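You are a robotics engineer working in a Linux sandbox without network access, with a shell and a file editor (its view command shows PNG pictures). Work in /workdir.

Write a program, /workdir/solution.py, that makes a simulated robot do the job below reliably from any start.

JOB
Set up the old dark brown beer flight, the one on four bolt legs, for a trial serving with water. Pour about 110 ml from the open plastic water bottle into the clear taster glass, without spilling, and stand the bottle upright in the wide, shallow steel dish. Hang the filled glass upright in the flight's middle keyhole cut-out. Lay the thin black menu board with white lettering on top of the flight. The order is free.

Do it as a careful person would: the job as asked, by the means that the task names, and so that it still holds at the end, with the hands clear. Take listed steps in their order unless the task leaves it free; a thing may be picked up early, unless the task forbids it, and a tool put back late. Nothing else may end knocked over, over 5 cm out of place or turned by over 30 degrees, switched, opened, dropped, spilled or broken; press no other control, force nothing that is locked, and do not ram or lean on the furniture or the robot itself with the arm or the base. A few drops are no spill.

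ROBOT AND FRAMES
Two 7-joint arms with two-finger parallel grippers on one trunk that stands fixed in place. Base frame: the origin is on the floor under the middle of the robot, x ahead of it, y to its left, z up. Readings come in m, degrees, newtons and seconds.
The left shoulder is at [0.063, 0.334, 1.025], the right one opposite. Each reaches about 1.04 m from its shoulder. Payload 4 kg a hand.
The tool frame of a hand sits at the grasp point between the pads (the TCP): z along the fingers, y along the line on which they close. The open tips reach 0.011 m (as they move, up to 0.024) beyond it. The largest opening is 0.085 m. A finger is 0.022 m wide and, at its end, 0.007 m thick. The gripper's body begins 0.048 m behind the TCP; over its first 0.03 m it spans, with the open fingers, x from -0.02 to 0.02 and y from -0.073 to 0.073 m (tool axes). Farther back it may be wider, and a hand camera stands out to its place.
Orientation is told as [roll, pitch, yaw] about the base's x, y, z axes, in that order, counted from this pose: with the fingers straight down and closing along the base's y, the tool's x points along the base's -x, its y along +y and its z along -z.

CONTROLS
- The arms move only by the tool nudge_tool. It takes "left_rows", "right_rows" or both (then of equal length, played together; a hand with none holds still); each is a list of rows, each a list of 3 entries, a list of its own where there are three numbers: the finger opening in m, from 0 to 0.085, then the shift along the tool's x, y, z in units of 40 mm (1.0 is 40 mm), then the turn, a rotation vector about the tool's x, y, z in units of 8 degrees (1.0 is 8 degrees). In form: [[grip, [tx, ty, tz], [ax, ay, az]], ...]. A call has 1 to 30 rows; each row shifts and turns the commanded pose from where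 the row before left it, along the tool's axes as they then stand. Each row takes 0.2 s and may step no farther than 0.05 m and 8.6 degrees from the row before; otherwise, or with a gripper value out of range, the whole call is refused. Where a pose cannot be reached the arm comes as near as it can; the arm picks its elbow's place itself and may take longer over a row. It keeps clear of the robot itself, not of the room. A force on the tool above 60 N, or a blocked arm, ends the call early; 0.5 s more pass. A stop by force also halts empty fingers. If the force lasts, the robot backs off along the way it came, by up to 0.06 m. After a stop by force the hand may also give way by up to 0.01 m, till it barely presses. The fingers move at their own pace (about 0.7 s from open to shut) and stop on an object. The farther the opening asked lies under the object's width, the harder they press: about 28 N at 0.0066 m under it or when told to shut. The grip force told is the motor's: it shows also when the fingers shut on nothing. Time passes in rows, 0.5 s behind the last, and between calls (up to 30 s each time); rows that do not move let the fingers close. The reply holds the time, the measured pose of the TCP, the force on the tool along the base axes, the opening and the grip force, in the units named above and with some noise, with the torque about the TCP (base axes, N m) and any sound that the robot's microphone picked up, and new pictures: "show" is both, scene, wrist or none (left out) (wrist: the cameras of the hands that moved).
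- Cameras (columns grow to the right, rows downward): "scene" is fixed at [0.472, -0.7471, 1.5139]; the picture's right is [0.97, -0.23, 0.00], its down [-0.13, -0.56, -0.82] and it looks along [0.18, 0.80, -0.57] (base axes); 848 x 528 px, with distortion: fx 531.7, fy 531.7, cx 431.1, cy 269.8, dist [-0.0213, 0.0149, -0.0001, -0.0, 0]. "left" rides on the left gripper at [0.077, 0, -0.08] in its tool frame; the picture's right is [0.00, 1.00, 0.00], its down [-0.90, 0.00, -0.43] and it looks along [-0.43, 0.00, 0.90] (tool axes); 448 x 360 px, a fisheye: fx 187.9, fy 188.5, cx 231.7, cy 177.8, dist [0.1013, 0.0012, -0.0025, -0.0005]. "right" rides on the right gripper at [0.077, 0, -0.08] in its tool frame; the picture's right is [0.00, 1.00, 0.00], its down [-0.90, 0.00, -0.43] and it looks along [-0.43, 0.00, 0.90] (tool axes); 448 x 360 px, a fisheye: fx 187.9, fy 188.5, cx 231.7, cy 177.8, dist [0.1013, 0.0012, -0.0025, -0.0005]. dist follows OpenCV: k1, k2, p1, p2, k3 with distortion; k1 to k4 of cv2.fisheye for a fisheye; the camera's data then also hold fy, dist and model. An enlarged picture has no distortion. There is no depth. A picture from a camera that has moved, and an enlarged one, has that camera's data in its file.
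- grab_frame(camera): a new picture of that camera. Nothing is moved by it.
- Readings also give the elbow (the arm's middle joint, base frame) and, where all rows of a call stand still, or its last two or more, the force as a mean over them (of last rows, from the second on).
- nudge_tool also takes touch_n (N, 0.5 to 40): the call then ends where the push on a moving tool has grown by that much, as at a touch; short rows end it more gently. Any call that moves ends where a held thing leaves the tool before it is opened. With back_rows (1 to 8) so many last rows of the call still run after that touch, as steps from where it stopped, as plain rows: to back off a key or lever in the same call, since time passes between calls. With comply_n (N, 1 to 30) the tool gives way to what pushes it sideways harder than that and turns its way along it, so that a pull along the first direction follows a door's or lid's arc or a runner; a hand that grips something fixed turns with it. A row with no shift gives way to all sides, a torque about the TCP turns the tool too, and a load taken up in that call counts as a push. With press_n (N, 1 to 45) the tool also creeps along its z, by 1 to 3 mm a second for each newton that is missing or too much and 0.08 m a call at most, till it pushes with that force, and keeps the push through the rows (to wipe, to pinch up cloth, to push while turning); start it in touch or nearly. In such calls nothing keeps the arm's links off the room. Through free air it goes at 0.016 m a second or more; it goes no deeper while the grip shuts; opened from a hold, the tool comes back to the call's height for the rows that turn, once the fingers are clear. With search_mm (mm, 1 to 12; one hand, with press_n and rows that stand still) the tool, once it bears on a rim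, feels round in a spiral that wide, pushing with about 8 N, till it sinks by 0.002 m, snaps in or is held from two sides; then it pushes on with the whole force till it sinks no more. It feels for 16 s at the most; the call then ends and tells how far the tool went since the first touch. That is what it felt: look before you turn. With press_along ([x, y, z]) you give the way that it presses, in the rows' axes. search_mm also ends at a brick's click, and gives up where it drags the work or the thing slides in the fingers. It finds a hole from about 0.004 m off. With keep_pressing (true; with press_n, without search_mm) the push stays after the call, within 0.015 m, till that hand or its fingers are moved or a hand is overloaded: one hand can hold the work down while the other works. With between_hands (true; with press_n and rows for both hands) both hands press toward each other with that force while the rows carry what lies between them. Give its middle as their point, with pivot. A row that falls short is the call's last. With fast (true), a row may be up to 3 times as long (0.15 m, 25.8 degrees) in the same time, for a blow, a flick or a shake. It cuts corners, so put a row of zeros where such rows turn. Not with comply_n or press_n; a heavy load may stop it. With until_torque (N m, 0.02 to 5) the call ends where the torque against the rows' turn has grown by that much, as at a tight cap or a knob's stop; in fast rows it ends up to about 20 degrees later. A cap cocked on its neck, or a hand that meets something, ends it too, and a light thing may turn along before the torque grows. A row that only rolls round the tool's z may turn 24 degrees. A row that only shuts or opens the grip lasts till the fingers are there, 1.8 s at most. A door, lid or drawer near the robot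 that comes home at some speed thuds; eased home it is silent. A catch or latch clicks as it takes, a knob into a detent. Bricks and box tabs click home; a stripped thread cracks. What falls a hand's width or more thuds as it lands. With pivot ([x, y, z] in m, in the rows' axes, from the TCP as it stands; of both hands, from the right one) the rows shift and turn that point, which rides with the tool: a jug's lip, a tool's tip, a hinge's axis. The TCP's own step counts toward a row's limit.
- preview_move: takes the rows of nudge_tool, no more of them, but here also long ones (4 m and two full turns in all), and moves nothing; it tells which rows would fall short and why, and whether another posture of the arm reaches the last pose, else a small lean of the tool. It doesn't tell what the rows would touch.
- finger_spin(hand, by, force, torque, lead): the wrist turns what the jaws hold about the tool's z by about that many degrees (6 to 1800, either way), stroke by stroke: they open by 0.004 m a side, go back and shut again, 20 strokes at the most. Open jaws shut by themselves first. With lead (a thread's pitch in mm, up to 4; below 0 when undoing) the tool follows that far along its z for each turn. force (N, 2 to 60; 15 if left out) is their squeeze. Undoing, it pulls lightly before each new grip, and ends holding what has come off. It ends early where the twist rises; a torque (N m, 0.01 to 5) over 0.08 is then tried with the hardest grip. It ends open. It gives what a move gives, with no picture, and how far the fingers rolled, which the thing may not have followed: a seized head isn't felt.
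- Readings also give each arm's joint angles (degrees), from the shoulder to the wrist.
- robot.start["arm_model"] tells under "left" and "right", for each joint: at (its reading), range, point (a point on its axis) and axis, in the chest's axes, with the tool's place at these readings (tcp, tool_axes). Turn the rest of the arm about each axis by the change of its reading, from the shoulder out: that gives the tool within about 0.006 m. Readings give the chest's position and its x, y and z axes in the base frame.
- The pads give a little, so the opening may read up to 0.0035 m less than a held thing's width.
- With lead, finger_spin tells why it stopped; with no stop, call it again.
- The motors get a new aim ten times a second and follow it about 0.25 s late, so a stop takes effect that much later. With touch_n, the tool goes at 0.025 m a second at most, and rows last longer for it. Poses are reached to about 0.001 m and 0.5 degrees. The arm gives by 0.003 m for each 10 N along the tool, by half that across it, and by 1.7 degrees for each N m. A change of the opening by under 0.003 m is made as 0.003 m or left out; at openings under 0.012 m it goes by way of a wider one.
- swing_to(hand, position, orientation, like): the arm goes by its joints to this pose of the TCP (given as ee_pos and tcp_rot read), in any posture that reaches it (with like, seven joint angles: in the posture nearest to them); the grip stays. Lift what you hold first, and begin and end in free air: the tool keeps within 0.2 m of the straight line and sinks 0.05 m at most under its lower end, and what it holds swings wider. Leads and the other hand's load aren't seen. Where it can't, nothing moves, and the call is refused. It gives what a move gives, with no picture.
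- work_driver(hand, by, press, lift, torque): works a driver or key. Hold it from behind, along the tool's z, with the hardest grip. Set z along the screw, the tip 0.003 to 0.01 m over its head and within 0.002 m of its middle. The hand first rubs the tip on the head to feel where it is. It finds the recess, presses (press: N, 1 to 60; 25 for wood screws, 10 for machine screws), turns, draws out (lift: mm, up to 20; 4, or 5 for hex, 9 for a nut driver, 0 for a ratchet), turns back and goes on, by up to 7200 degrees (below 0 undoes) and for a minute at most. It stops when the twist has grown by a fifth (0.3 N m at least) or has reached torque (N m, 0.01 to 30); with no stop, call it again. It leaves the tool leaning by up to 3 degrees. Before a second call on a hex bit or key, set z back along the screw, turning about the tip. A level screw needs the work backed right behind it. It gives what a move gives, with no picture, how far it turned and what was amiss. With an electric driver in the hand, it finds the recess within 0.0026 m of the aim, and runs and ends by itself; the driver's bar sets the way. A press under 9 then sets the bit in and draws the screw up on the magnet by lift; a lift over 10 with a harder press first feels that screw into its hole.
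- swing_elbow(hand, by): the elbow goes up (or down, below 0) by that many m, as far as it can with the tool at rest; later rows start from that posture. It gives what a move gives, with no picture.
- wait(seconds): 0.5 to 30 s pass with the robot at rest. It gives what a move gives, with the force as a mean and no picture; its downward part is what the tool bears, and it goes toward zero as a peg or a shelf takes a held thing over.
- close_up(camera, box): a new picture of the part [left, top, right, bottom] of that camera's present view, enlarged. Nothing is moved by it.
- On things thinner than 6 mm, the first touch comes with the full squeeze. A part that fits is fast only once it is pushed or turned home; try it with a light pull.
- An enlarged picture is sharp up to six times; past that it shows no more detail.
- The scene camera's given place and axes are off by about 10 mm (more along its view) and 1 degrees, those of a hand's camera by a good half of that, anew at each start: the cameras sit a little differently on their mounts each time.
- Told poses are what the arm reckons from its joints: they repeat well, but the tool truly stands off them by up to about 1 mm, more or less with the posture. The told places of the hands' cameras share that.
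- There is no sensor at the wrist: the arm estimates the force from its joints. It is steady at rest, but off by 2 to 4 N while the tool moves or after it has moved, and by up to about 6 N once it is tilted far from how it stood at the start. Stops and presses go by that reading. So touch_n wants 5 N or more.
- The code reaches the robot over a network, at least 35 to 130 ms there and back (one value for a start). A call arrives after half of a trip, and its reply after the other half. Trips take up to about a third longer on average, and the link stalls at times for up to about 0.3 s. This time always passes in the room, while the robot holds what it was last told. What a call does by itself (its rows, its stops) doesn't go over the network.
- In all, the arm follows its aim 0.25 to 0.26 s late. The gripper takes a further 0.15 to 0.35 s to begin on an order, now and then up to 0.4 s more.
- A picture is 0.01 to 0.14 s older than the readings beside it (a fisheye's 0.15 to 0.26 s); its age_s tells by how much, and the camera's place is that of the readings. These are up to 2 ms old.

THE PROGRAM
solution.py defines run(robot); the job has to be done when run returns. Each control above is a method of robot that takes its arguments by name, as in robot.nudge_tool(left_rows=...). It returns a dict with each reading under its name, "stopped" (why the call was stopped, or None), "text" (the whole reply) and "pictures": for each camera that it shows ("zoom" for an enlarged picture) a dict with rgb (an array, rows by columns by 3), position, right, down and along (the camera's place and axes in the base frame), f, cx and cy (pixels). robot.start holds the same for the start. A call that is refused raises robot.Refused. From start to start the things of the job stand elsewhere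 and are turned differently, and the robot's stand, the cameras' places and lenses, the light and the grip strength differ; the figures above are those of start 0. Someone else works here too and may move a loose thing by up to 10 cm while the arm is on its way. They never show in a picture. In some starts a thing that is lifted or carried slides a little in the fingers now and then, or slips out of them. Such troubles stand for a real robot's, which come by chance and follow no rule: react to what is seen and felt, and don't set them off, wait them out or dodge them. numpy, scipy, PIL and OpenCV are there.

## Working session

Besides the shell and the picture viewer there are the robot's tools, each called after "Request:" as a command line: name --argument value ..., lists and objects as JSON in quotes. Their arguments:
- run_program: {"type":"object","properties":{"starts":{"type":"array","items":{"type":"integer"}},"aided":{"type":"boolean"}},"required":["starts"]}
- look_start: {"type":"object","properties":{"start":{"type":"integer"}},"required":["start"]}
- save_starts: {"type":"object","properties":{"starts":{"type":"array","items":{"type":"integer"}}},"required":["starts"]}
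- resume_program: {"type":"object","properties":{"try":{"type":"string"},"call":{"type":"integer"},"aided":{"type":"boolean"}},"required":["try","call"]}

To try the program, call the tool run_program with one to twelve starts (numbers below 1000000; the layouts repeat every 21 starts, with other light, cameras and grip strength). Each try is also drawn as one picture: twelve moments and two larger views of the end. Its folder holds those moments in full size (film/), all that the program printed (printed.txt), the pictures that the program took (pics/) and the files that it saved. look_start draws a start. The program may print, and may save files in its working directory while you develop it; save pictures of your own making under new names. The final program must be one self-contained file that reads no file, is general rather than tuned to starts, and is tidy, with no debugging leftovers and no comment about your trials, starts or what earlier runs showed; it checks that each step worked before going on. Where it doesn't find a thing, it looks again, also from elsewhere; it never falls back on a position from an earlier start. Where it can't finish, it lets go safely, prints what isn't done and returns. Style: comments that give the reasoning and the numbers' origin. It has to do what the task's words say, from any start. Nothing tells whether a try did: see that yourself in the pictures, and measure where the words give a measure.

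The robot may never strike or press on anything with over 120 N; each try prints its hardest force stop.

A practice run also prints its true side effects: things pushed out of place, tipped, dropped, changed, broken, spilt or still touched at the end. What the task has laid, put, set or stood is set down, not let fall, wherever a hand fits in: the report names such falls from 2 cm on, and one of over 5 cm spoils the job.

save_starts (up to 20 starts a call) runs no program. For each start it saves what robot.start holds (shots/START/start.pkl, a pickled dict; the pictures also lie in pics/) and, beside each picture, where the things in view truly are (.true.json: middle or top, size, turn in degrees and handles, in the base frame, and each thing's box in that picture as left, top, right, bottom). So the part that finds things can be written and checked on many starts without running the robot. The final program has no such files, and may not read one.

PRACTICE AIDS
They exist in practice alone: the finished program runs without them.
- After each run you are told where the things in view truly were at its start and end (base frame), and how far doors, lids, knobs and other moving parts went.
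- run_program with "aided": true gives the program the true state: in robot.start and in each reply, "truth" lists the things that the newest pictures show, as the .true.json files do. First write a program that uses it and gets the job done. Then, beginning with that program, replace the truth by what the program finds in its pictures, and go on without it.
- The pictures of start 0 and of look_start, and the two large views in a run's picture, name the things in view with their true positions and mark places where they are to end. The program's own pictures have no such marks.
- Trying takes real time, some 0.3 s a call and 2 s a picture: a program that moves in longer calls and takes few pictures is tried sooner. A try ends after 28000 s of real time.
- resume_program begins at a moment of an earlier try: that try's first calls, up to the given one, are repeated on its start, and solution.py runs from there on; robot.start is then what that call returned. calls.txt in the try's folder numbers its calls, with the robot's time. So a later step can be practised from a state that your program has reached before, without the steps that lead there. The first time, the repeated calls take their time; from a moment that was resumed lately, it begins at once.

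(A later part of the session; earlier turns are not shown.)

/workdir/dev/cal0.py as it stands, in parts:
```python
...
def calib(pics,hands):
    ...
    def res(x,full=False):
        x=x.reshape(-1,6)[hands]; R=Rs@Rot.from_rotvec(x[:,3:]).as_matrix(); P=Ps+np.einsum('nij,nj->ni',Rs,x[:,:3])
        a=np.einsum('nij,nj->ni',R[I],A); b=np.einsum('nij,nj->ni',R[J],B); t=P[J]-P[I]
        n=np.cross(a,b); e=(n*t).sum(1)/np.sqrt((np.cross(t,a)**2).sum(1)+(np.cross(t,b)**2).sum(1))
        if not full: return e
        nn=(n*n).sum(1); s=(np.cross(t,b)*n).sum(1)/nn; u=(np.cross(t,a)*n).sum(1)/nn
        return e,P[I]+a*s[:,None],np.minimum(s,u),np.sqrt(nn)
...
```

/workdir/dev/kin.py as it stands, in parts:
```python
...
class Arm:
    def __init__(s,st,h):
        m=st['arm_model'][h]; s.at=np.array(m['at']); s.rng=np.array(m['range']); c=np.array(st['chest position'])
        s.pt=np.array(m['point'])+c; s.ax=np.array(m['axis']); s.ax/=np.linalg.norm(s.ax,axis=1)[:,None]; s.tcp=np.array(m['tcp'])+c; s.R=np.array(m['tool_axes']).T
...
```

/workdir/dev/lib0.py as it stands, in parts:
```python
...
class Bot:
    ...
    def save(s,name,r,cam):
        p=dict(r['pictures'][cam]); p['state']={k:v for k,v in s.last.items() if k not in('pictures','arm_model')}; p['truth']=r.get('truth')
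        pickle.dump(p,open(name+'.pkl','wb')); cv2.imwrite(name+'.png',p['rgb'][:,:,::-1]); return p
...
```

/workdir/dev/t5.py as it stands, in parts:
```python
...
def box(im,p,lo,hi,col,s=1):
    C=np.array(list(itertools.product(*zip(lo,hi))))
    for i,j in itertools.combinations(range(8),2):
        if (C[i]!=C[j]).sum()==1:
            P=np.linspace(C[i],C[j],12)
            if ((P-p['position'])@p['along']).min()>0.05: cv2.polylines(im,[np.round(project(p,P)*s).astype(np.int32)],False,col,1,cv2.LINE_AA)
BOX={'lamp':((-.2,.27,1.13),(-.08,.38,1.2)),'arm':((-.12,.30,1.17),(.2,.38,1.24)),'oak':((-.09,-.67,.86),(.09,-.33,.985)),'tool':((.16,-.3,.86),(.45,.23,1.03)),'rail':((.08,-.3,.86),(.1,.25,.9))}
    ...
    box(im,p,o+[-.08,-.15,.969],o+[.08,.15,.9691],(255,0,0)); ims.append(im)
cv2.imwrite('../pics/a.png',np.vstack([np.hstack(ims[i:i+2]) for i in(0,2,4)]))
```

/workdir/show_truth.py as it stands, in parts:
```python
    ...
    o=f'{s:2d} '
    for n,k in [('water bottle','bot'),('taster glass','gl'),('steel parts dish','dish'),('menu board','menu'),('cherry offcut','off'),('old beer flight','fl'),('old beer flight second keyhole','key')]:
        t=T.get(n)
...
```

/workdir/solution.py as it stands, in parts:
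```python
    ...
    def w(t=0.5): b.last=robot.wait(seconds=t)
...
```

View /workdir/pics/a.png

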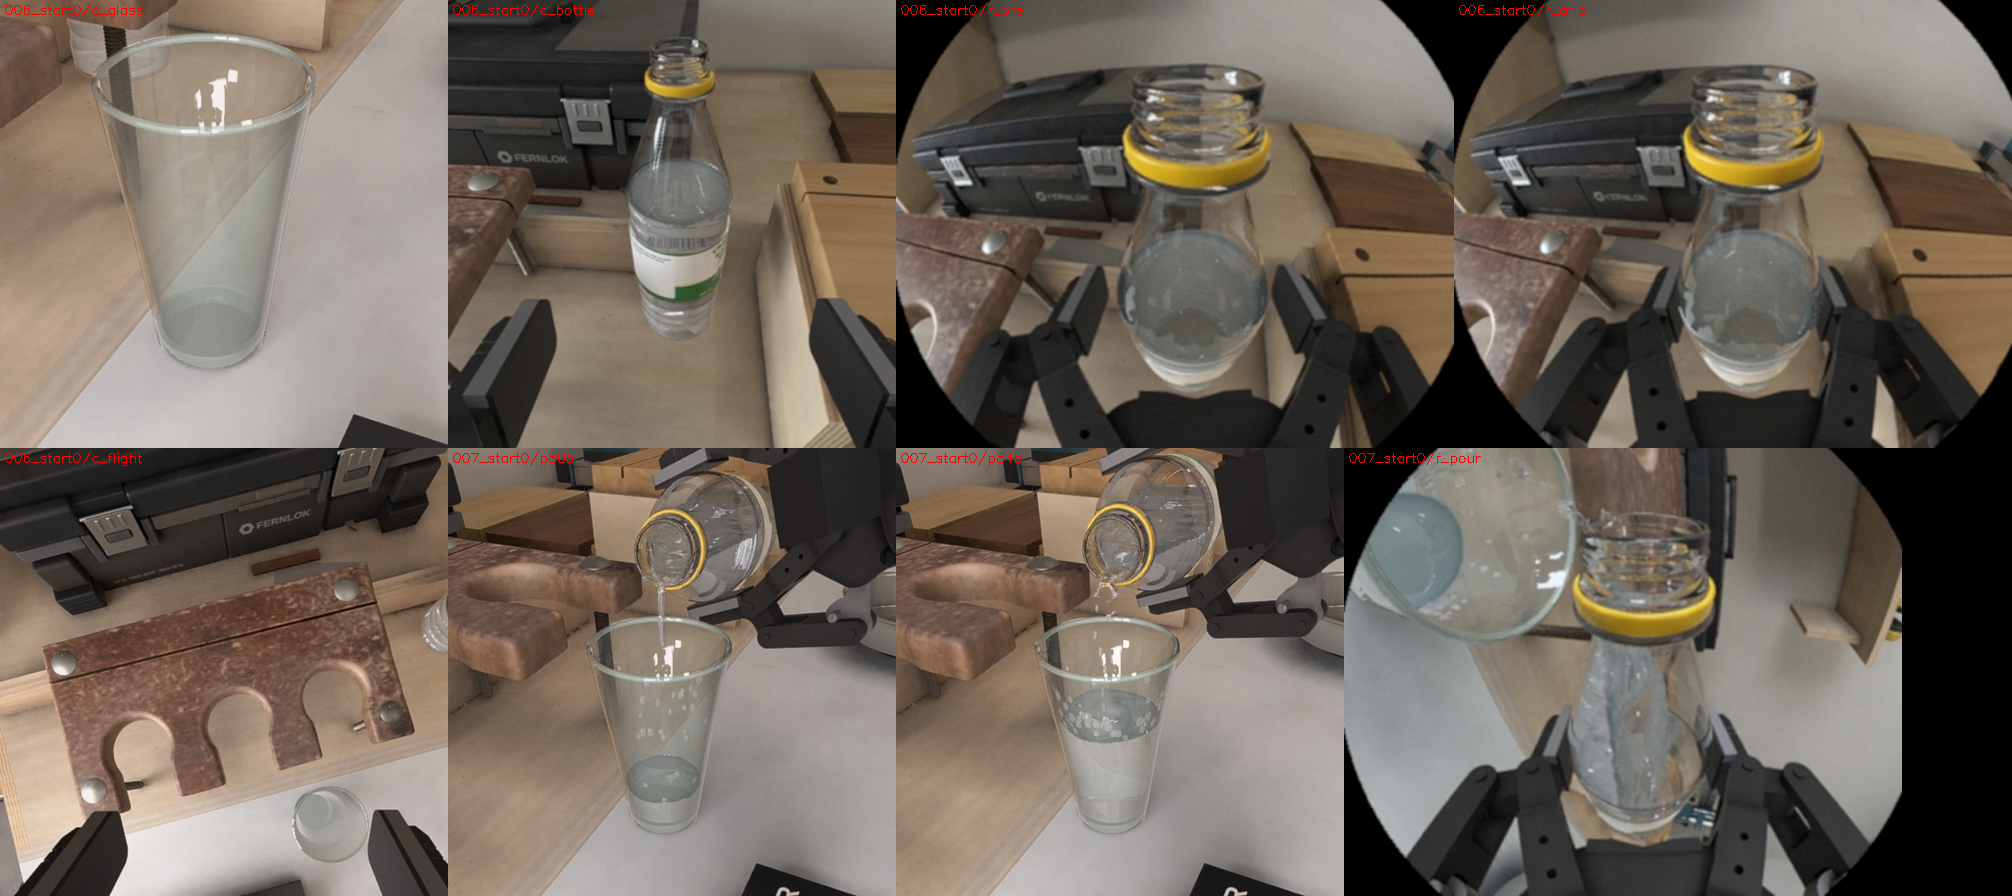

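```bash
mkdir -p /workdir/src; cd /workdir/src; cat > p1_geometry.py <<'EOF'
import itertools
import time

import cv2
import numpy as np
from scipy.ndimage import gaussian_filter
from scipy.optimize import least_squares
from scipy.spatial.transform import Rotation


class Trouble(Exception):
    """A step did not work; the text says what was seen or felt."""


# --------------------------------------------------------------------------
# Poses: 4 x 4 matrices in the base frame, in stacks where that saves time.
# --------------------------------------------------------------------------

X, Y, Z = np.eye(3)
FINGERS_DOWN = np.diag([-1.0, 1.0, -1.0])  # the tool's axes at roll = pitch = yaw = 0


def frame(position=(0, 0, 0), axes=np.eye(3)):
    position, axes = np.asarray(position, float), np.asarray(axes, float)
    pose = np.zeros(np.broadcast_shapes(position.shape[:-1], axes.shape[:-2]) + (4, 4))
    pose[..., :3, :3], pose[..., :3, 3], pose[..., 3, 3] = axes, position, 1
    return pose


def turn(axis, degrees):
    """Rotation about a unit axis through the origin."""
    vectors = np.radians(np.asarray(degrees, float))[..., None] * axis
    axes = Rotation.from_rotvec(vectors.reshape(-1, 3)).as_matrix()
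    return frame(axes=axes.reshape(vectors.shape[:-1] + (3, 3)))


def rotation_vector(axes):
    return Rotation.from_matrix(axes.reshape(-1, 3, 3)).as_rotvec().reshape(axes.shape[:-1])


inverse = np.linalg.inv


def place(pose):
    return pose[..., :3, 3]


def apply(pose, points):
    """Points (..., n, 3) of a pose's own frame, in the frame around it."""
    return points @ np.swapaxes(pose[..., :3, :3], -1, -2) + pose[..., None, :3, 3]


def raised(pose, height):
    return frame(np.multiply.outer(height, Z)) @ pose


def backed(tool, distance):
    """The tool drawn back along its fingers."""
    return tool @ frame(np.multiply.outer(distance, -Z))


def aimed(position, azimuth, pitch):
    """Tool with its fingers toward an azimuth, pitch degrees under level, camera on top."""
    return frame(position) @ turn(Z, azimuth) @ turn(Y, 90 + np.asarray(pitch)) @ turn(Z, 180)


def azimuth_of(vector):
    return np.degrees(np.arctan2(vector[..., 1], vector[..., 0]))


def lean_of(pose):
    """Degrees between a pose's z and the vertical."""
    return np.degrees(np.arccos(np.clip(pose[..., 2, 2], -1, 1)))


def gap(a, b):
    """Distance (m) and angle (degrees) between two poses."""
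    step = inverse(a) @ b
    angle = np.linalg.norm(rotation_vector(step[..., :3, :3]), axis=-1)
    return np.linalg.norm(place(step), axis=-1), np.degrees(angle)


def blend(a, b, shares):
    """Poses on the straight way from a to b; the shares make the first axis."""
    a, b = np.broadcast_arrays(a, b)
    shares = np.reshape(shares, (-1,) + (1,) * (a.ndim - 1))
    vectors = shares * rotation_vector((inverse(a) @ b)[..., :3, :3])
    turns = Rotation.from_rotvec(vectors.reshape(-1, 3)).as_matrix().reshape(vectors.shape + (3,))
    return frame(place(a) + shares * (place(b) - place(a)), a[..., :3, :3] @ turns)


def combinations(*ranges):
    """Every combination of the ranges, as one array for each range."""
    return np.array(list(itertools.product(*ranges)), float).T


EOF
cat > p2_vision.py <<'EOF'
# --------------------------------------------------------------------------
# Pictures
# --------------------------------------------------------------------------

class View:
    """An enlarged picture of a hand camera: it is sharp and has no distortion."""

    def __init__(self, picture, mount):
        self.rgb = np.asarray(picture["rgb"], np.uint8)
        self.f, self.centre = picture["f"], np.array([picture["cx"], picture["cy"]])
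        u, _, v = np.linalg.svd(np.c_[picture["right"], picture["down"], picture["along"]])
        self.told = frame(picture["position"], u @ v)
        self.mount = mount  # shift and rotation vector; one array for all views of a camera
        # In the logarithm a contrast counts alike in light and shade; 12 keeps the grain of black out.
        self.log = np.log(self.rgb.astype(np.float32) + 12)
        self.fields = {}

    @property
    def pose(self):
        return self.told @ frame(self.mount[:3], Rotation.from_rotvec(self.mount[3:]).as_matrix())

    def project(self, points):
        pose = self.pose.astype(np.float32)
        local = (points.astype(np.float32).reshape(-1, 3) - pose[:3, 3]) @ pose[:3, :3]
        pixels = local[:, :2] * (self.f / np.maximum(local[:, 2:], 1e-4)) + self.centre.astype(np.float32)
        return pixels.reshape(points.shape[:-1] + (2,))

    def inside(self, pixels):
        height, width = self.rgb.shape[:2]
        u, v = pixels[..., 0], pixels[..., 1]
        return (u > 1) & (u < width - 2) & (v > 1) & (v < height - 2)

    @staticmethod
    def sample(image, pixels):
        """The image's values at a (rows, columns, 2) array of pixels."""
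        return cv2.remap(image, np.clip(pixels, -9, 9999), None, cv2.INTER_LINEAR)

    def edges(self, blur):
        """Edge strength against its surroundings, as a vector at twice the edge's angle.

        With the angle doubled, a dark-to-light and a light-to-dark edge agree, which
        glass and steel need, and clutter of all directions cancels.
        """
        if 0 not in self.fields:
            smooth = cv2.GaussianBlur(self.log, (0, 0), 0.8)
            dx, dy = cv2.Scharr(smooth, -1, 1, 0), cv2.Scharr(smooth, -1, 0, 1)
            xx, yy, xy = (dx * dx).sum(2), (dy * dy).sum(2), (dx * dy).sum(2)
            size = np.sqrt(xx + yy) + 1e-6
            scale = size * (cv2.GaussianBlur(size, (0, 0), 3) + 1.5 * np.median(size))
            self.fields[0] = np.dstack([(yy - xx) / scale, -2 * xy / scale]).astype(np.float32)
        blur = int(min(round(blur), 8))
        if blur not in self.fields:
            self.fields[blur] = cv2.GaussianBlur(self.fields[0], (0, 0), blur)
        return self.fields[blur]


def calibrate(views, mounts):
    """Corrects both cameras' mounts in place and returns the bench's height.

    The cameras sit about 5 mm and 0.5 degrees off their told places. The rays to a
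    spot that two views share have to meet, and that fixes the mounts.
    """
    sift = cv2.SIFT_create(contrastThreshold=0.015, enable_precise_upscale=True)
    rays, marks = [], []
    for view in views:
        grey = cv2.createCLAHE(2.0, (4, 4)).apply(cv2.cvtColor(view.rgb, cv2.COLOR_RGB2GRAY))
        spots, described = sift.detectAndCompute(grey, None)
        ray = np.c_[(np.array([s.pt for s in spots]) - view.centre) / view.f, np.ones(len(spots))]
        rays.append(ray / np.linalg.norm(ray, axis=1, keepdims=True))
        marks.append(np.sqrt(described / described.sum(1, keepdims=True)))
    pairs = [(i, j, rays[i][best.queryIdx], rays[j][best.trainIdx])
             for i, j in itertools.combinations(range(len(views)), 2)
             for best, second in cv2.BFMatcher().knnMatch(marks[i], marks[j], 2)
             if best.distance < 0.8 * second.distance]
    first, second, ray_a, ray_b = map(np.array, zip(*pairs))

    def meet(values):
        """For each pair: the angle by which the rays miss, their meeting point, range and parallax."""
        mounts[:] = values.reshape(mounts.shape)
        poses = np.array([view.pose for view in views])
        a = np.einsum("nij,nj->ni", poses[first, :3, :3], ray_a)
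        b = np.einsum("nij,nj->ni", poses[second, :3, :3], ray_b)
        base = place(poses[second]) - place(poses[first])
        normal, side_a, side_b = np.cross(a, b), np.cross(base, a), np.cross(base, b)
        miss = (normal * base).sum(1) / np.sqrt((side_a ** 2 + side_b ** 2).sum(1) + 1e-12)
        sine = np.linalg.norm(normal, axis=1) + 1e-9
        range_a, range_b = (side_b * normal).sum(1) / sine ** 2, (side_a * normal).sum(1) / sine ** 2
        return miss, place(poses[first]) + a * range_a[:, None], np.minimum(range_a, range_b), sine

    values = np.zeros(mounts.size)
    spread = np.tile([0.005] * 3 + [0.009] * 3, len(mounts))
    for limit in (0.04, 0.01, 0.004):  # radians: from the mounts' error down to one pixel
        miss, points, distance, sine = meet(values)
        good = (abs(miss) < limit) & (distance > 0.15) & (distance < 1.5) & (sine > 0.1)
        good &= points[:, 2] > 0.7
        values = least_squares(lambda v: np.r_[meet(v)[0][good] * 4 / limit, v / spread],
                               values, loss="cauchy", x_scale=spread).x
    _, points, _, sine = meet(values)
    return points[good & (sine > 0.25)]


# --------------------------------------------------------------------------
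# The things. Sizes are in m, as measured in enlarged pictures; a thing's own
# frame has its origin in the middle of its foot and z upward.
# --------------------------------------------------------------------------

def circle(radius, height, degrees):
    radius, height, angle = np.broadcast_arrays(radius, height, np.radians(degrees))
    return np.stack([radius * np.cos(angle), radius * np.sin(angle), height], -1)


def strokes(points):
    """A line through the points as short strokes (..., n, 2, 3)."""
    return np.stack([points[..., :-1, :], points[..., 1:, :]], -2)


def polygon(corners, spacing):
    corners = np.array(corners, float)
    sides = [np.linspace(a, b, 1 + int(np.ceil(np.linalg.norm(b - a) / spacing)))
             for a, b in zip(corners, np.roll(corners, -1, 0))]
    return np.concatenate([strokes(side) for side in sides])


def hoop(radius, height, count=24):
    """A level circle. Its strokes are kept short so that their middles lie on it."""
    return circle(radius, height, np.linspace(0, 360, count, endpoint=False)[:, None] + [-1, 1])


class Round:
    """A thing of revolution. profile: (height, outer radius) from the foot up."""

    turns = (0,)
    hoops = ()  # (radius, height) of circles that show all round
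    bands = ()  # the same, of circles that show on the near side only
    sides = 6   # strokes for each side of the silhouette

    def radius(self, height):
        return np.interp(height, *np.transpose(self.profile))

    @property
    def height(self):
        return self.profile[-1][0]

    def outline(self, eyes):
        """Strokes (len(eyes), n, 2, 3) along the edges seen from each eye."""
        facing = azimuth_of(eyes)[:, None, None]
        parts = [np.broadcast_to(hoop(r, z, 20), (len(eyes), 20, 2, 3)) for r, z in self.hoops]
        near = np.linspace(-65, 65, 7)[:, None] + [-1, 1]
        parts += [circle(r, z, facing + near) for r, z in self.bands]
        # The silhouette runs where the wall's normal is square to the line of sight.
        z = self.height * np.linspace(0.1, 0.85, self.sides)[:, None] + [-0.002, 0.002]
        r = self.radius(z)
        slope = np.diff(r) / np.diff(z)
        cosine = (r + slope * (eyes[:, 2, None, None] - z)) / np.hypot(*eyes[:, :2].T)[:, None, None]
        angle = np.degrees(np.arccos(np.clip(cosine, -0.9, 0.9)))
        parts += [circle(r, z, facing + angle), circle(r, z, facing - angle)]
        return np.concatenate(parts, 1)


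class Glass(Round):
    name = "glass"
    profile = [(0, 0.021), (0.105, 0.0333)]
    bore = [(0.0095, 0.0195), (0.105, 0.0305)]  # (height, inner radius)
    hoops = [(0.0333, 0.104), (0.0305, 0.104)]
    bands = [(0.021, 0.001), (0.0195, 0.0095)]
    sides = 10
    size = 0.06
    patch = None


class Bottle(Round):
    name = "bottle"
    profile = [(0, 0.028), (0.012, 0.032), (0.13, 0.032), (0.15, 0.027), (0.17, 0.019),
               (0.183, 0.0135), (0.196, 0.016), (0.202, 0.016), (0.213, 0.0125)]
    hoops = [(0.0125, 0.213)]
    bands = [(0.0157, 0.2015), (0.0157, 0.1965), (0.032, 0.095), (0.032, 0.05)]
    sides = 12
    size = 0.1
    patch = circle(0.015, 0.199, np.arange(0, 360, 45))  # the yellow ring on its neck


class Dish(Round):
    name = "dish"
    profile = [(0, 0.066), (0.042, 0.074)]
    hoops = [(0.074, 0.0415), (0.072, 0.0415)]
    bands = []
    sides = 0
    size = 0.08
    patch = None


class Board:
    name = "menu board"
    turns = range(-90, 90, 5)
    half = np.array([0.025, 0.1])  # its length lies along its y
    height = 0.002
    size = 0.1
    rim = polygon([(-0.025, -0.1, 0.002), (0.025, -0.1, 0.002), (0.025, 0.1, 0.002), (-0.025, 0.1, 0.002)], 0.0125)
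    patch = np.c_[combinations([-0.017, 0.017], np.linspace(-0.09, 0.09, 7), [0.002]).T]

    def outline(self, eyes):
        return np.broadcast_to(self.rim, (len(eyes),) + self.rim.shape)


class Flight:
    name = "flight"
    turns = range(-45, 46, 3)
    half = np.array([0.08, 0.15])  # its length lies along its y, the keyholes open toward -x
    under, height = 0.089, 0.109   # the plank's faces over the bench
    size = 0.15
    keyhole_x, keyhole_pitch, keyhole_radius, neck = -0.031, 0.087, 0.027, 0.0225
    bolts = [(-0.056, 0.135), (-0.058, -0.133), (0.060, 0.133), (0.058, -0.125)]
    patch = np.c_[combinations([0.012, 0.03, 0.065], np.linspace(-0.1, 0.1, 5), [0.109]).T]

    def __init__(self):
        (x, y), corners = self.half, []
        mouth = 180 - np.degrees(np.arcsin(self.neck / self.keyhole_radius))
        for middle in self.keyhole_pitch * np.array([1, 0, -1]):
            arc = circle(self.keyhole_radius, 0, np.linspace(mouth, -mouth, 11)) + [self.keyhole_x, middle, 0]
            corners += [(-x, middle + self.neck, 0), *arc, (-x, middle - self.neck, 0)]
        self.rim = polygon(corners + [(-x, -y, 0), (x, -y, 0), (x, y, 0), (-x, y, 0)], 0.02)
        self.heads = np.concatenate([hoop(0.011, self.height + 0.001, 6) + [*bolt, 0] for bolt in self.bolts])

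    def outline(self, eyes):
        # Of a side that faces the eye the lower edge stands out against the bench, else the upper.
        outward = np.cross(self.rim[:, 1] - self.rim[:, 0], Z)
        faces = ((eyes[:, None] - self.rim[:, 0]) * outward).sum(2) > 0
        rim = self.rim + np.where(faces, self.under + 0.002, self.height - 0.002)[..., None, None] * Z
        return np.concatenate([rim, np.broadcast_to(self.heads, (len(eyes),) + self.heads.shape)], 1)


GLASS, BOTTLE, DISH, BOARD, FLIGHT = Glass(), Bottle(), Dish(), Board(), Flight()


def match(thing, poses, views, slack=0.0):
    """How well the thing's outline lies on edges, for each pose; slack (m) forgives an offset."""
    total, weight = np.zeros(len(poses)), np.zeros(len(poses))
    for view in views:
        eye = place(view.pose)
        eyes = np.einsum("nji,nj->ni", poses[:, :3, :3], eye - place(poses))
        outline = thing.outline(eyes)
        ends = view.project(apply(poses, outline.reshape(len(poses), -1, 3))).reshape(outline.shape[:-1] + (2,))
        middle, way = (ends[:, :, 0] + ends[:, :, 1]) / 2, ends[:, :, 1] - ends[:, :, 0]
        distance = np.median(np.linalg.norm(eyes - [0, 0, thing.height], axis=1))
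        field = view.sample(view.edges(slack * view.f / distance), middle)
        du, dv = way[..., 0], way[..., 1]
        along = (field[..., 0] * (du * du - dv * dv) + field[..., 1] * 2 * du * dv) / (du * du + dv * dv + 1e-9)
        seen = view.inside(middle)
        total += (along * seen).mean(1)
        weight += seen.mean(1)
    # A place that hardly shows must not win by a few chance edges.
    return total / np.maximum(weight, max(0.7, 0.35 * len(views)))


def refine(thing, pose, views, freedom, steps=(0.004, 0.002, 0.001, 0.0004), pivot=None):
    """Climbs to the best match. freedom lists shifts (0-2) and turns (3-5) in the pivot's axes."""
    pivot = pose if pivot is None else pivot
    own = inverse(pivot) @ pose
    moves = np.zeros((3 ** len(freedom), 6))
    moves[:, freedom] = combinations(*[(0, -1, 1)] * len(freedom)).T
    for step in steps:
        trials = frame(moves[:, :3] * step, Rotation.from_rotvec(moves[:, 3:] * step / thing.size).as_matrix())
        for _ in range(8):
            scores = match(thing, pivot @ trials @ own, views, slack=0.6 * step)
            pivot = pivot @ trials[scores.argmax()]
            if scores.argmax() == 0:
                break
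    pose = pivot @ own
    return pose, match(thing, pose[None], views)[0]
EOF
cd ../dev; cat > ds.py <<'EOF'
import sys,glob,pickle,json,importlib.util,numpy as np,cv2,time
src=''.join(open(f).read() for f in sorted(glob.glob('/workdir/src/p*.py')))
open('/workdir/dev/main.py','w').write(src)
from main import *
np.set_printoptions(precision=4,suppress=True,linewidth=170)
NAMES={'water bottle':'bottle','taster glass':'glass','steel parts dish':'dish','menu board':'menu board','old beer flight':'flight'}
def truth_of(n):
    T={}
    for f in glob.glob(f'/workdir/shots/{n}/pics/*.true.json'):
        for t in json.load(open(f))['things']:
            if t['name'] in NAMES: T[NAMES[t['name']]]=frame([*t['centre'][:2],0.88 if t['name']=='menu board' else 0.86])@turn(Z,t['yaw']+90 if t['name'] in('menu board','old beer flight') else 0)
    return T
def load(D):
    mounts=np.zeros((2,6)); V=[]
    for i,h in enumerate(('left','right')):
        for f in sorted(glob.glob(D+f'/sv_{h}*.pkl')): V.append(View(pickle.load(open(f,'rb')),mounts[i]))
    return V,mounts
def draw(view,items,s=2):
    im=cv2.resize(view.rgb[:,:,::-1],None,fx=s,fy=s,interpolation=cv2.INTER_CUBIC)
    for th,pose in items:
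        o=th.outline(place(inverse(pose)@view.pose)[None])[0]
        for q in view.project(apply(pose,o.mean(1))):
            if abs(q).max()<3000: cv2.circle(im,tuple(int(x) for x in np.round((q+.5)*s*16-8)),16,(0,0,255),-1,cv2.LINE_AA,4)
    return im
DS=sorted(glob.glob('/workdir/runs/008_start*'))
THINGS=[GLASS,BOTTLE,DISH,BOARD,FLIGHT]
EOF
cat > t6.py <<'EOF'
from ds import *
for D in DS:
    n=int(D.split('start')[1]); V,m=load(D); t=time.time(); P=calibrate(V,m); np.save(D+'/mounts.npy',m)
    z=P[:,2]; zb=z[abs(z-.86)<.012]; h,e=np.histogram(z,np.arange(.7,1.1,.006))
    print(n,'t %.1f'%(time.time()-t),len(z),'bench %.4f'%np.median(zb),len(zb),[(round(e[i]+.003,3),h[i]) for i in np.argsort(-h)[:4]])
    T=truth_of(n); s=''
    for th in THINGS:
        if th.name not in T: continue
        fr=[0,1,2]+([5] if len(th.turns)>1 else [])
        p,sc=refine(th,T[th.name],V,fr); d=inverse(T[th.name])@p
        s+=' | %s %s %.1f %.2f'%(th.name[:5],np.round(place(d)*1000,1),azimuth_of(d[:3,0]),sc)
    print(s)
EOF
python3 t6.py 2>&1 | sed 's/np.float64//g; s/np.int64//g'
```

```text
1 t 2.9 1063 bench 0.8600 153 [((0.967), (508)), ((0.973), (137)), ((0.859), (101)), ((0.883), (45))]
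 | glass [ 1.  -0.6 -0.4] 0.0 0.72 | bottl [ 1.  -0.6  2. ] 0.0 0.58 | dish [ 0.  -2.4 -1.4] 0.0 1.00 | menu  [ 1.6  0.  -2. ] 0.0 1.78 | fligh [ 1. -1.  1.] 0.2 0.75
10 t 3.8 1283 bench 0.8604 86 [((0.967), (664)), ((0.973), (126)), ((0.883), (79)), ((0.985), (39))]
 | glass [ 1.4 -0.4  1.2] 0.0 0.58 | bottl [ 1.6 -1.   1. ] 0.0 0.52 | dish [-1.6 -2.4 -3. ] 0.0 0.99 | menu  [ 1.6  0.6 -2.2] 0.0 1.63 | fligh [ 1.  -0.4  1.4] 0.0 0.72
12 t 2.7 990 bench 0.8598 86 [((0.967), (575)), ((0.883), (54)), ((0.859), (44)), ((0.985), (41))]
 | glass [-1.  0.  1.] 0.0 0.60 | bottl [-0.6  0.  -0.4] 0.0 0.58 | dish [-1.4  1.4  2.4] 0.0 1.10 | menu  [ 0.4 -0.6 -1.4] 0.0 1.80 | fligh [-1.  -0.4 -0.6] 0.0 0.82
15 t 2.3 1103 bench 0.8597 101 [((0.967), (658)), ((0.883), (57)), ((0.859), (54)), ((0.985), (49))]
 | glass [0.6 0.  0.4] 0.0 0.62 | bottl [ 0.6 -0.4  0.4] 0.0 0.59 | dish [-0.4  0.   3. ] 0.0 0.78 | menu  [ 1.   0.4 -1.6] 0.0 1.66 | fligh [ 0.4 -0.6 -0.4] 0.0 0.82
16 t 1.9 1454 bench 0.8601 231 [((0.967), (788)), ((0.859), (174)), ((0.985), (81)), ((0.883), (67))]
 | glass [ 1.  -0.4  0.4] 0.0 0.85 | bottl [-0.4 -0.6  1. ] 0.0 0.66 | dish [ 0.6 -0.6  2.8] 0.0 0.94 | menu  [ 0.6 -0.4 -1.2] 0.0 1.75 | fligh [ 0.  -0.6  0. ] 0.0 0.87
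18 t 2.4 1272 bench 0.8592 87 [((0.967), (783)), ((0.883), (56)), ((0.859), (55)), ((0.985), (48))]
 | glass [ 0.6 -0.6 -1. ] 0.0 0.74 | bottl [-1.  -0.6  0.4] 0.0 0.46 | dish [-0.6  0.4  0.8] 0.0 1.09 | menu  [ 0.6 -0.4 -3.6] -0.2 1.76 | fligh [-1. -1. -1.] 0.0 0.87
25 t 1.9 1542 bench 0.8602 85 [((0.967), (922)), ((0.883), (107)), ((0.985), (83)), ((0.973), (70))]
 | glass [1.4 1.4 3.2] 0.0 0.60 | bottl [-1.2  0.8  0.8] 0.0 0.56 | dish [-0.6  0.4 -0.6] 0.0 0.99 | menu  [ 0.6  0.4 -2. ] 0.0 1.70 | fligh [-0.6  0.6  0. ] -0.2 0.77
6 t 2.0 893 bench 0.8603 104 [((0.967), (480)), ((0.973), (66)), ((0.859), (64)), ((0.883), (38))]
 | glass [ 0.  -0.4  0. ] 0.0 0.65 | bottl [-0.4 -1.4  1. ] 0.0 0.60 | dish [-1.   0.   3.4] 0.0 1.02 | menu  [ 0.  -0.4 -0.6] 0.0 2.00 | fligh [-0.6 -1.   0.6] 0.0 0.88
8 t 4.2 1144 bench 0.8601 80 [((0.967), (648)), ((0.883), (117)), ((0.973), (50)), ((0.859), (40))]
 | glass [-1.2  1.4  1. ] 0.0 0.52 | bottl [-1.4  0.4  0.8] 0.0 0.48 | dish [-1.6  0.   2. ] 0.0 1.01 | menu  [-0.4  0.  -1.6] 0.0 1.51 | fligh [-1.   0.  -0.4] 0.0 0.72
9 t 3.2 1334 bench 0.8593 100 [((0.967), (837)), ((0.883), (79)), ((0.985), (73)), ((0.859), (65))]
 | glass [-0.6  0.6  1. ] 0.0 0.69 | bottl [-1.4  1.   1. ] 0.0 0.55 | dish [-1.4  0.4  1.4] 0.0 1.04 | menu  [-0.4  0.6 -1.6] 0.0 1.74 | fligh [-1.4  0.6  0. ] 0.0 0.82
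```

```bash
cd /workdir/src; sed -i 's/rim = polygon(\[(-0.025, -0.1, 0.002), (0.025, -0.1, 0.002), (0.025, 0.1, 0.002), (-0.025, 0.1, 0.002)\], 0.0125)/rim = polygon([(-0.025, -0.1, 0), (0.025, -0.1, 0), (0.025, 0.1, 0), (-0.025, 0.1, 0)], 0.0125) + 0.001 * Z/' p2_vision.py
cd ../dev; cat > t7.py <<'EOF'
from ds import *
# colours at the patches, true poses and decoys
def cols(th,pose,V):
    out=[]
    for v in V:
        px=v.project(apply(pose,th.patch)[None]); ok=v.inside(px)[0]
        if ok.mean()<.7: continue
        c=v.sample(v.rgb,px)[0][ok].astype(float); w=np.percentile(v.rgb.reshape(-1,3),90,axis=0)
        c=np.percentile(c,50,axis=0) if th is not BOTTLE else c[np.argsort((c[:,2]+5)/(c[:,0]+5))[2]]
        out.append([c[0]/w[0],c[1]/c[0],c[2]/c[0]])
    return np.array(out)
for D in DS:
    n=int(D.split('start')[1]); V,m=load(D); m[:]=np.load(D+'/mounts.npy'); T=truth_of(n)
    s=str(n)
    for nm,th,p in(('fl',FLIGHT,T['flight']),('oak',FLIGHT,frame([0,-.5,.016])@T['flight']),('bo',BOTTLE,T['bottle']),('mb',BOARD,T['menu board'])):
        c=cols(th,p,V); s+=' | %s %d %s..%s'%(nm,len(c),np.round(np.median(c,0),2),np.round(c.max(0),2))
    print(s)
EOF
python3 t7.py
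```

```text
1 | fl 9 [0.59 0.77 0.64]..[0.62 1.06 1.14] | oak 4 [0.78 0.82 0.57]..[0.8  1.07 1.07] | bo 7 [0.75 0.86 0.49]..[0.92 0.95 0.89] | mb 9 [0.28 1.03 1.07]..[0.52 1.1  1.18]
10 | fl 9 [0.58 0.74 0.61]..[0.62 0.76 0.63] | oak 3 [0.77 0.78 0.53]..[0.79 0.78 0.53] | bo 8 [0.78 0.84 0.52]..[1.   0.94 0.73] | mb 9 [0.3  0.98 1.01]..[0.54 1.01 1.02]
12 | fl 9 [0.53 0.76 0.63]..[0.59 0.98 0.98] | oak 3 [0.75 0.75 0.51]..[0.77 0.79 0.53] | bo 8 [0.79 0.84 0.48]..[1.19 1.   1.  ] | mb 8 [0.26 1.02 1.03]..[0.35 1.04 1.07]
15 | fl 8 [0.53 0.79 0.67]..[0.59 1.02 1.04] | oak 5 [0.81 0.75 0.48]..[0.83 0.82 0.56] | bo 9 [0.95 0.86 0.47]..[1.25 1.04 1.07] | mb 5 [0.25 1.08 1.13]..[0.34 1.09 1.15]
16 | fl 8 [0.56 0.72 0.59]..[0.6  0.92 0.9 ] | oak 5 [0.8  0.75 0.51]..[0.82 0.92 0.88] | bo 8 [0.91 0.83 0.46]..[1.08 0.92 0.87] | mb 5 [0.27 0.96 0.97]..[0.37 0.97 0.99]
18 | fl 8 [0.54 0.72 0.6 ]..[0.58 0.75 0.65] | oak 3 [0.79 0.74 0.5 ]..[0.86 0.75 0.51] | bo 7 [0.88 0.82 0.53]..[1.09 0.91 0.88] | mb 8 [0.26 0.96 0.96]..[0.31 0.98 1.03]
25 | fl 9 [0.54 0.75 0.63]..[0.58 0.77 0.68] | oak 4 [0.76 0.77 0.54]..[0.79 0.98 1.05] | bo 8 [0.73 0.88 0.48]..[1.18 0.98 1.  ] | mb 10 [0.27 1.   1.04]..[0.61 1.01 1.1 ]
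6 | fl 9 [0.54 0.74 0.62]..[0.63 0.93 0.93] | oak 5 [0.77 0.78 0.54]..[0.8  0.78 0.54] | bo 8 [0.87 0.82 0.45]..[1.08 0.94 0.94] | mb 9 [0.28 1.   1.  ]..[0.67 1.01 1.04]
8 | fl 9 [0.54 0.72 0.59]..[0.58 0.75 0.61] | oak 3 [0.74 0.75 0.51]..[0.76 0.81 0.68] | bo 8 [0.86 0.86 0.47]..[1.17 0.93 0.95] | mb 9 [0.26 0.96 0.96]..[0.55 0.98 1.01]
9 | fl 8 [0.55 0.73 0.59]..[0.59 0.73 0.62] | oak 4 [0.78 0.75 0.5 ]..[0.86 0.75 0.51] | bo 6 [0.84 0.83 0.49]..[1.18 0.93 0.63] | mb 8 [0.26 0.96 0.96]..[0.36 0.97 0.97]
```

```bash
cd /workdir/src; python3 - <<'EOF'
s=open('p2_vision.py').read()
s=s.replace('''    size = 0.06
    patch = None
''','''    size = 0.06
''').replace('''    size = 0.08
    patch = None
''','''    size = 0.08
''').replace('''    turns = (0,)
''','''    turns = (0,)
    patch = None
''')
s=s.replace('''    patch = circle(0.015, 0.199, np.arange(0, 360, 45))  # the yellow ring on its neck
''','''    patch = circle(0.015, 0.199, np.arange(0, 360, 45))  # the yellow ring on its neck
    tint, tinted_share = ((34, 65), (0.35, 1), (0.25, 1)), 0.1
''')
s=s.replace('''    patch = np.c_[combinations([-0.017, 0.017], np.linspace(-0.09, 0.09, 7), [0.002]).T]
''','''    patch = circle(0.017, 0.002, np.arange(0, 360, 45))
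    tint, tinted_share = ((0, 360), (0, 0.3), (0, 0.5)), 0.3
''')
s=s.replace('''    patch = np.c_[combinations([0.012, 0.03, 0.065], np.linspace(-0.1, 0.1, 5), [0.109]).T]
''','''    patch = circle(0.018, 0.109, np.arange(0, 360, 45)) + 0.028 * X
    # Its reddish brown has a hue of 20 degrees; the oak flight and the bench have 30 and are lighter.
    tint, tinted_share = ((5, 26), (0.2, 0.7), (0.15, 0.7)), 0.4
''')
s+='''

def tinted(thing, poses, views):
    """The share of the thing's patch that has its hue, saturation and brightness, for each pose."""
    total, weight = np.zeros(len(poses)), np.zeros(len(poses))
    low, high = np.array(thing.tint, float).T
    for view in views:
        hsv = cv2.cvtColor(cv2.blur(view.rgb.astype(np.float32) / 255, (2, 2)), cv2.COLOR_RGB2HSV)
        mask = ((hsv >= low) & (hsv <= high)).all(2).astype(np.float32)
        pixels = view.project(apply(poses, thing.patch))
        seen = view.inside(pixels)
        total += (view.sample(mask, pixels) * seen).mean(1)
        weight += seen.mean(1)
    return total / np.maximum(weight, 1)


def search(thing, views, corner, opposite, level, shortlist=6):
    """Poses and scores, the best first, of the thing standing at a level within a rectangle."""
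    step = 0.005 if len(thing.turns) == 1 else 0.007
    x, y = np.meshgrid(*[np.arange(a, b, step) for a, b in zip(corner, opposite)])
    poses = frame(np.c_[x.ravel(), y.ravel(), np.full(x.size, level)])
    if thing.patch is not None:
        poses = poses[tinted(thing, poses, views) > thing.tinted_share]
    poses = (poses[:, None] @ turn(Z, thing.turns)).reshape(-1, 4, 4)
    if len(poses) == 0:
        return []
    batches = np.array_split(poses, 1 + len(poses) // 1000)
    scores = np.concatenate([match(thing, batch, views, slack=0.6 * step) for batch in batches])
    found = []
    while len(found) < shortlist and scores.max() > 0:
        pose = poses[scores.argmax()]
        scores[np.linalg.norm(place(poses) - place(pose), axis=1) < 0.015] = 0
        found.append(refine(thing, pose, views, [0, 1] if len(thing.turns) == 1 else [0, 1, 5]))
    return sorted(found, key=lambda entry: -entry[1])
'''
open('p2_vision.py','w').write(s)
EOF
cd ../dev; cat > t8.py <<'EOF'
from ds import *
for D in DS[:int(sys.argv[1])]:
    n=int(D.split('start')[1]); V,m=load(D); m[:]=np.load(D+'/mounts.npy'); T=truth_of(n)
    s=str(n)
    for th in THINGS:
        t=time.time(); F=search(th,V,(0.33,-0.45),(0.95,0.4),0.88 if th is BOARD else 0.86)
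        e=[np.linalg.norm(place(p)-place(T[th.name])) for p,sc in F]
        bad=[(sc,place(p)[:2]) for (p,sc),x in zip(F,e) if x>0.006]
        s+=' | %s %.1fs e%.1f %.2f/%.2f'%(th.name[:4],time.time()-t,e[0]*1000,F[0][1],bad[0][0] if bad else 0)
    print(s)
EOF
python3 t8.py 10
```

```text
1 | glas 3.3s e1.4 0.72/0.49 | bott 0.9s e3.4 0.53/0.19 | dish 1.4s e2.0 0.99/0.00 | menu 7.0s e1.5 1.77/1.48 | flig 6.5s e1.8 0.74/0.43
10 | glas 2.9s e1.4 0.57/0.39 | bott 0.5s e3.0 0.51/0.15 | dish 1.4s e1.2 0.98/0.00 | menu 4.0s e1.5 1.61/1.18 | flig 7.0s e1.8 0.70/0.39
12 | glas 3.1s e0.7 0.60/0.37 | bott 0.4s e1.0 0.58/0.26 | dish 1.3s e1.0 1.05/0.00 | menu 4.3s e1.0 1.79/1.56 | flig 7.7s e1.7 0.82/0.50
15 | glas 2.7s e1.0 0.62/0.47 | bott 0.7s e0.7 0.59/0.20 | dish 1.3s e3.0 0.75/0.00 | menu 3.8s e1.0 1.66/1.41 | flig 6.3s e0.6 0.82/0.46
16 | glas 2.8s e1.1 0.85/0.40 | bott 0.4s e1.2 0.65/0.14 | dish 1.3s e2.4 0.89/0.00 | menu 3.0s e0.7 1.75/1.49 | flig 8.5s e0.5 0.87/0.50
18 | glas 3.5s e1.2 0.73/0.43 | bott 0.4s e1.2 0.46/0.10 | dish 1.6s e0.6 1.08/0.00 | menu 4.8s e1.5 1.68/1.47 | flig 9.3s e2.1 0.85/0.52
25 | glas 2.9s e1.2 0.59/0.42 | bott 0.5s e0.4 0.55/0.09 | dish 1.4s e0.8 0.99/0.56 | menu 4.5s e0.7 1.70/1.31 | flig 9.2s e0.9 0.77/0.44
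6 | glas 4.2s e0.4 0.65/0.34 | bott 0.5s e1.4 0.58/0.11 | dish 1.3s e1.9 0.93/0.00 | menu 3.2s e0.4 1.99/1.71 | flig 9.0s e1.0 0.87/0.48
8 | glas 4.2s e2.1 0.51/0.35 | bott 0.5s e0.6 0.48/0.14 | dish 1.4s e2.1 1.00/0.00 | menu 4.5s e0.4 1.51/1.29 | flig 9.0s e1.3 0.72/0.44
9 | glas 3.2s e1.4 0.68/0.36 | bott 0.6s e1.2 0.54/0.09 | dish 1.6s e1.3 1.02/0.00 | menu 4.0s e0.7 1.74/1.51 | flig 11.9s e1.4 0.82/0.47
```

```bash
cd /workdir/dev; cat > t9.py <<'EOF'
from ds import *
ims=[]
for D in DS:
    n=int(D.split('start')[1]); V,m=load(D); m[:]=np.load(D+'/mounts.npy'); T=truth_of(n)['bottle']
    v=V[7]  # right2
    v=V[8]
    d=place(v.pose)-place(T); a=azimuth_of(d)
    z=np.arange(0.22,0,-.0005); y=np.arange(-.04,.04,.0005)
    P=apply(T@turn(Z,a),np.stack(np.broadcast_arrays(0,y[None],z[:,None]),-1).reshape(-1,3)).reshape(len(z),len(y),3)
    im=np.ascontiguousarray(v.sample(v.rgb,v.project(P))[:,:,::-1])
    for k in range(0,22,2): cv2.putText(im,str(k),(0,int((0.22-k/100)/.0005)+4),0,.35,(0,0,255))
    ims.append(im)
cv2.imwrite('../pics/a.png',np.hstack(ims))
# retained volume against tilt
z=np.arange(0.0005,.213,.001); r=np.minimum(BOTTLE.radius(z)-.0007,np.where(z>.183,.0108,1))
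g=np.arange(-.032,.032,.0005); xx,yy,zz=np.meshgrid(g,g,z); ins=np.hypot(xx,yy)<r[None,None]; xx,zz=xx[ins],zz[ins]
for th in (40,50,60,65,70,74,76,78,80,82,84,86,88,90,92,95):
    t=np.radians(th); h=zz*np.cos(t)-xx*np.sin(t); V=(h<.213*np.cos(t)-.0108*np.sin(t)).sum()*.25e-3
    print(th,round(V),'level %.3f'%np.interp(V,np.cumsum(np.pi*r*r*1e3),z),end=' | ')
st=[pickle.load(open(f'../shots/{i}/start.pkl','rb')) for i in range(40)]
print(); print({str(np.round(s['chest axes'],3).tolist()) for s in st}, {round(s['chest position'][2],3) for s in st})
EOF
python3 t9.py
```

```text
40 497 level 0.202 | 50 495 level 0.199 | 60 491 level 0.188 | 65 483 level 0.173 | 70 465 level 0.159 | 74 440 level 0.146 | 76 421 level 0.138 | 78 395 level 0.129 | 80 359 level 0.118 | 82 317 level 0.104 | 84 272 level 0.089 | 86 225 level 0.074 | 88 179 level 0.059 | 90 134 level 0.045 | 92 92 level 0.031 | 95 40 level 0.014 | 
{'[[1.0, 0.0, 0.0], [0.0, 1.0, 0.0], [0.0, 0.0, 1.0]]', '[[1.0, -0.0, 0.0], [0.0, 1.0, 0.0], [0.0, 0.0, 1.0]]'} {1.025, 1.024}
```

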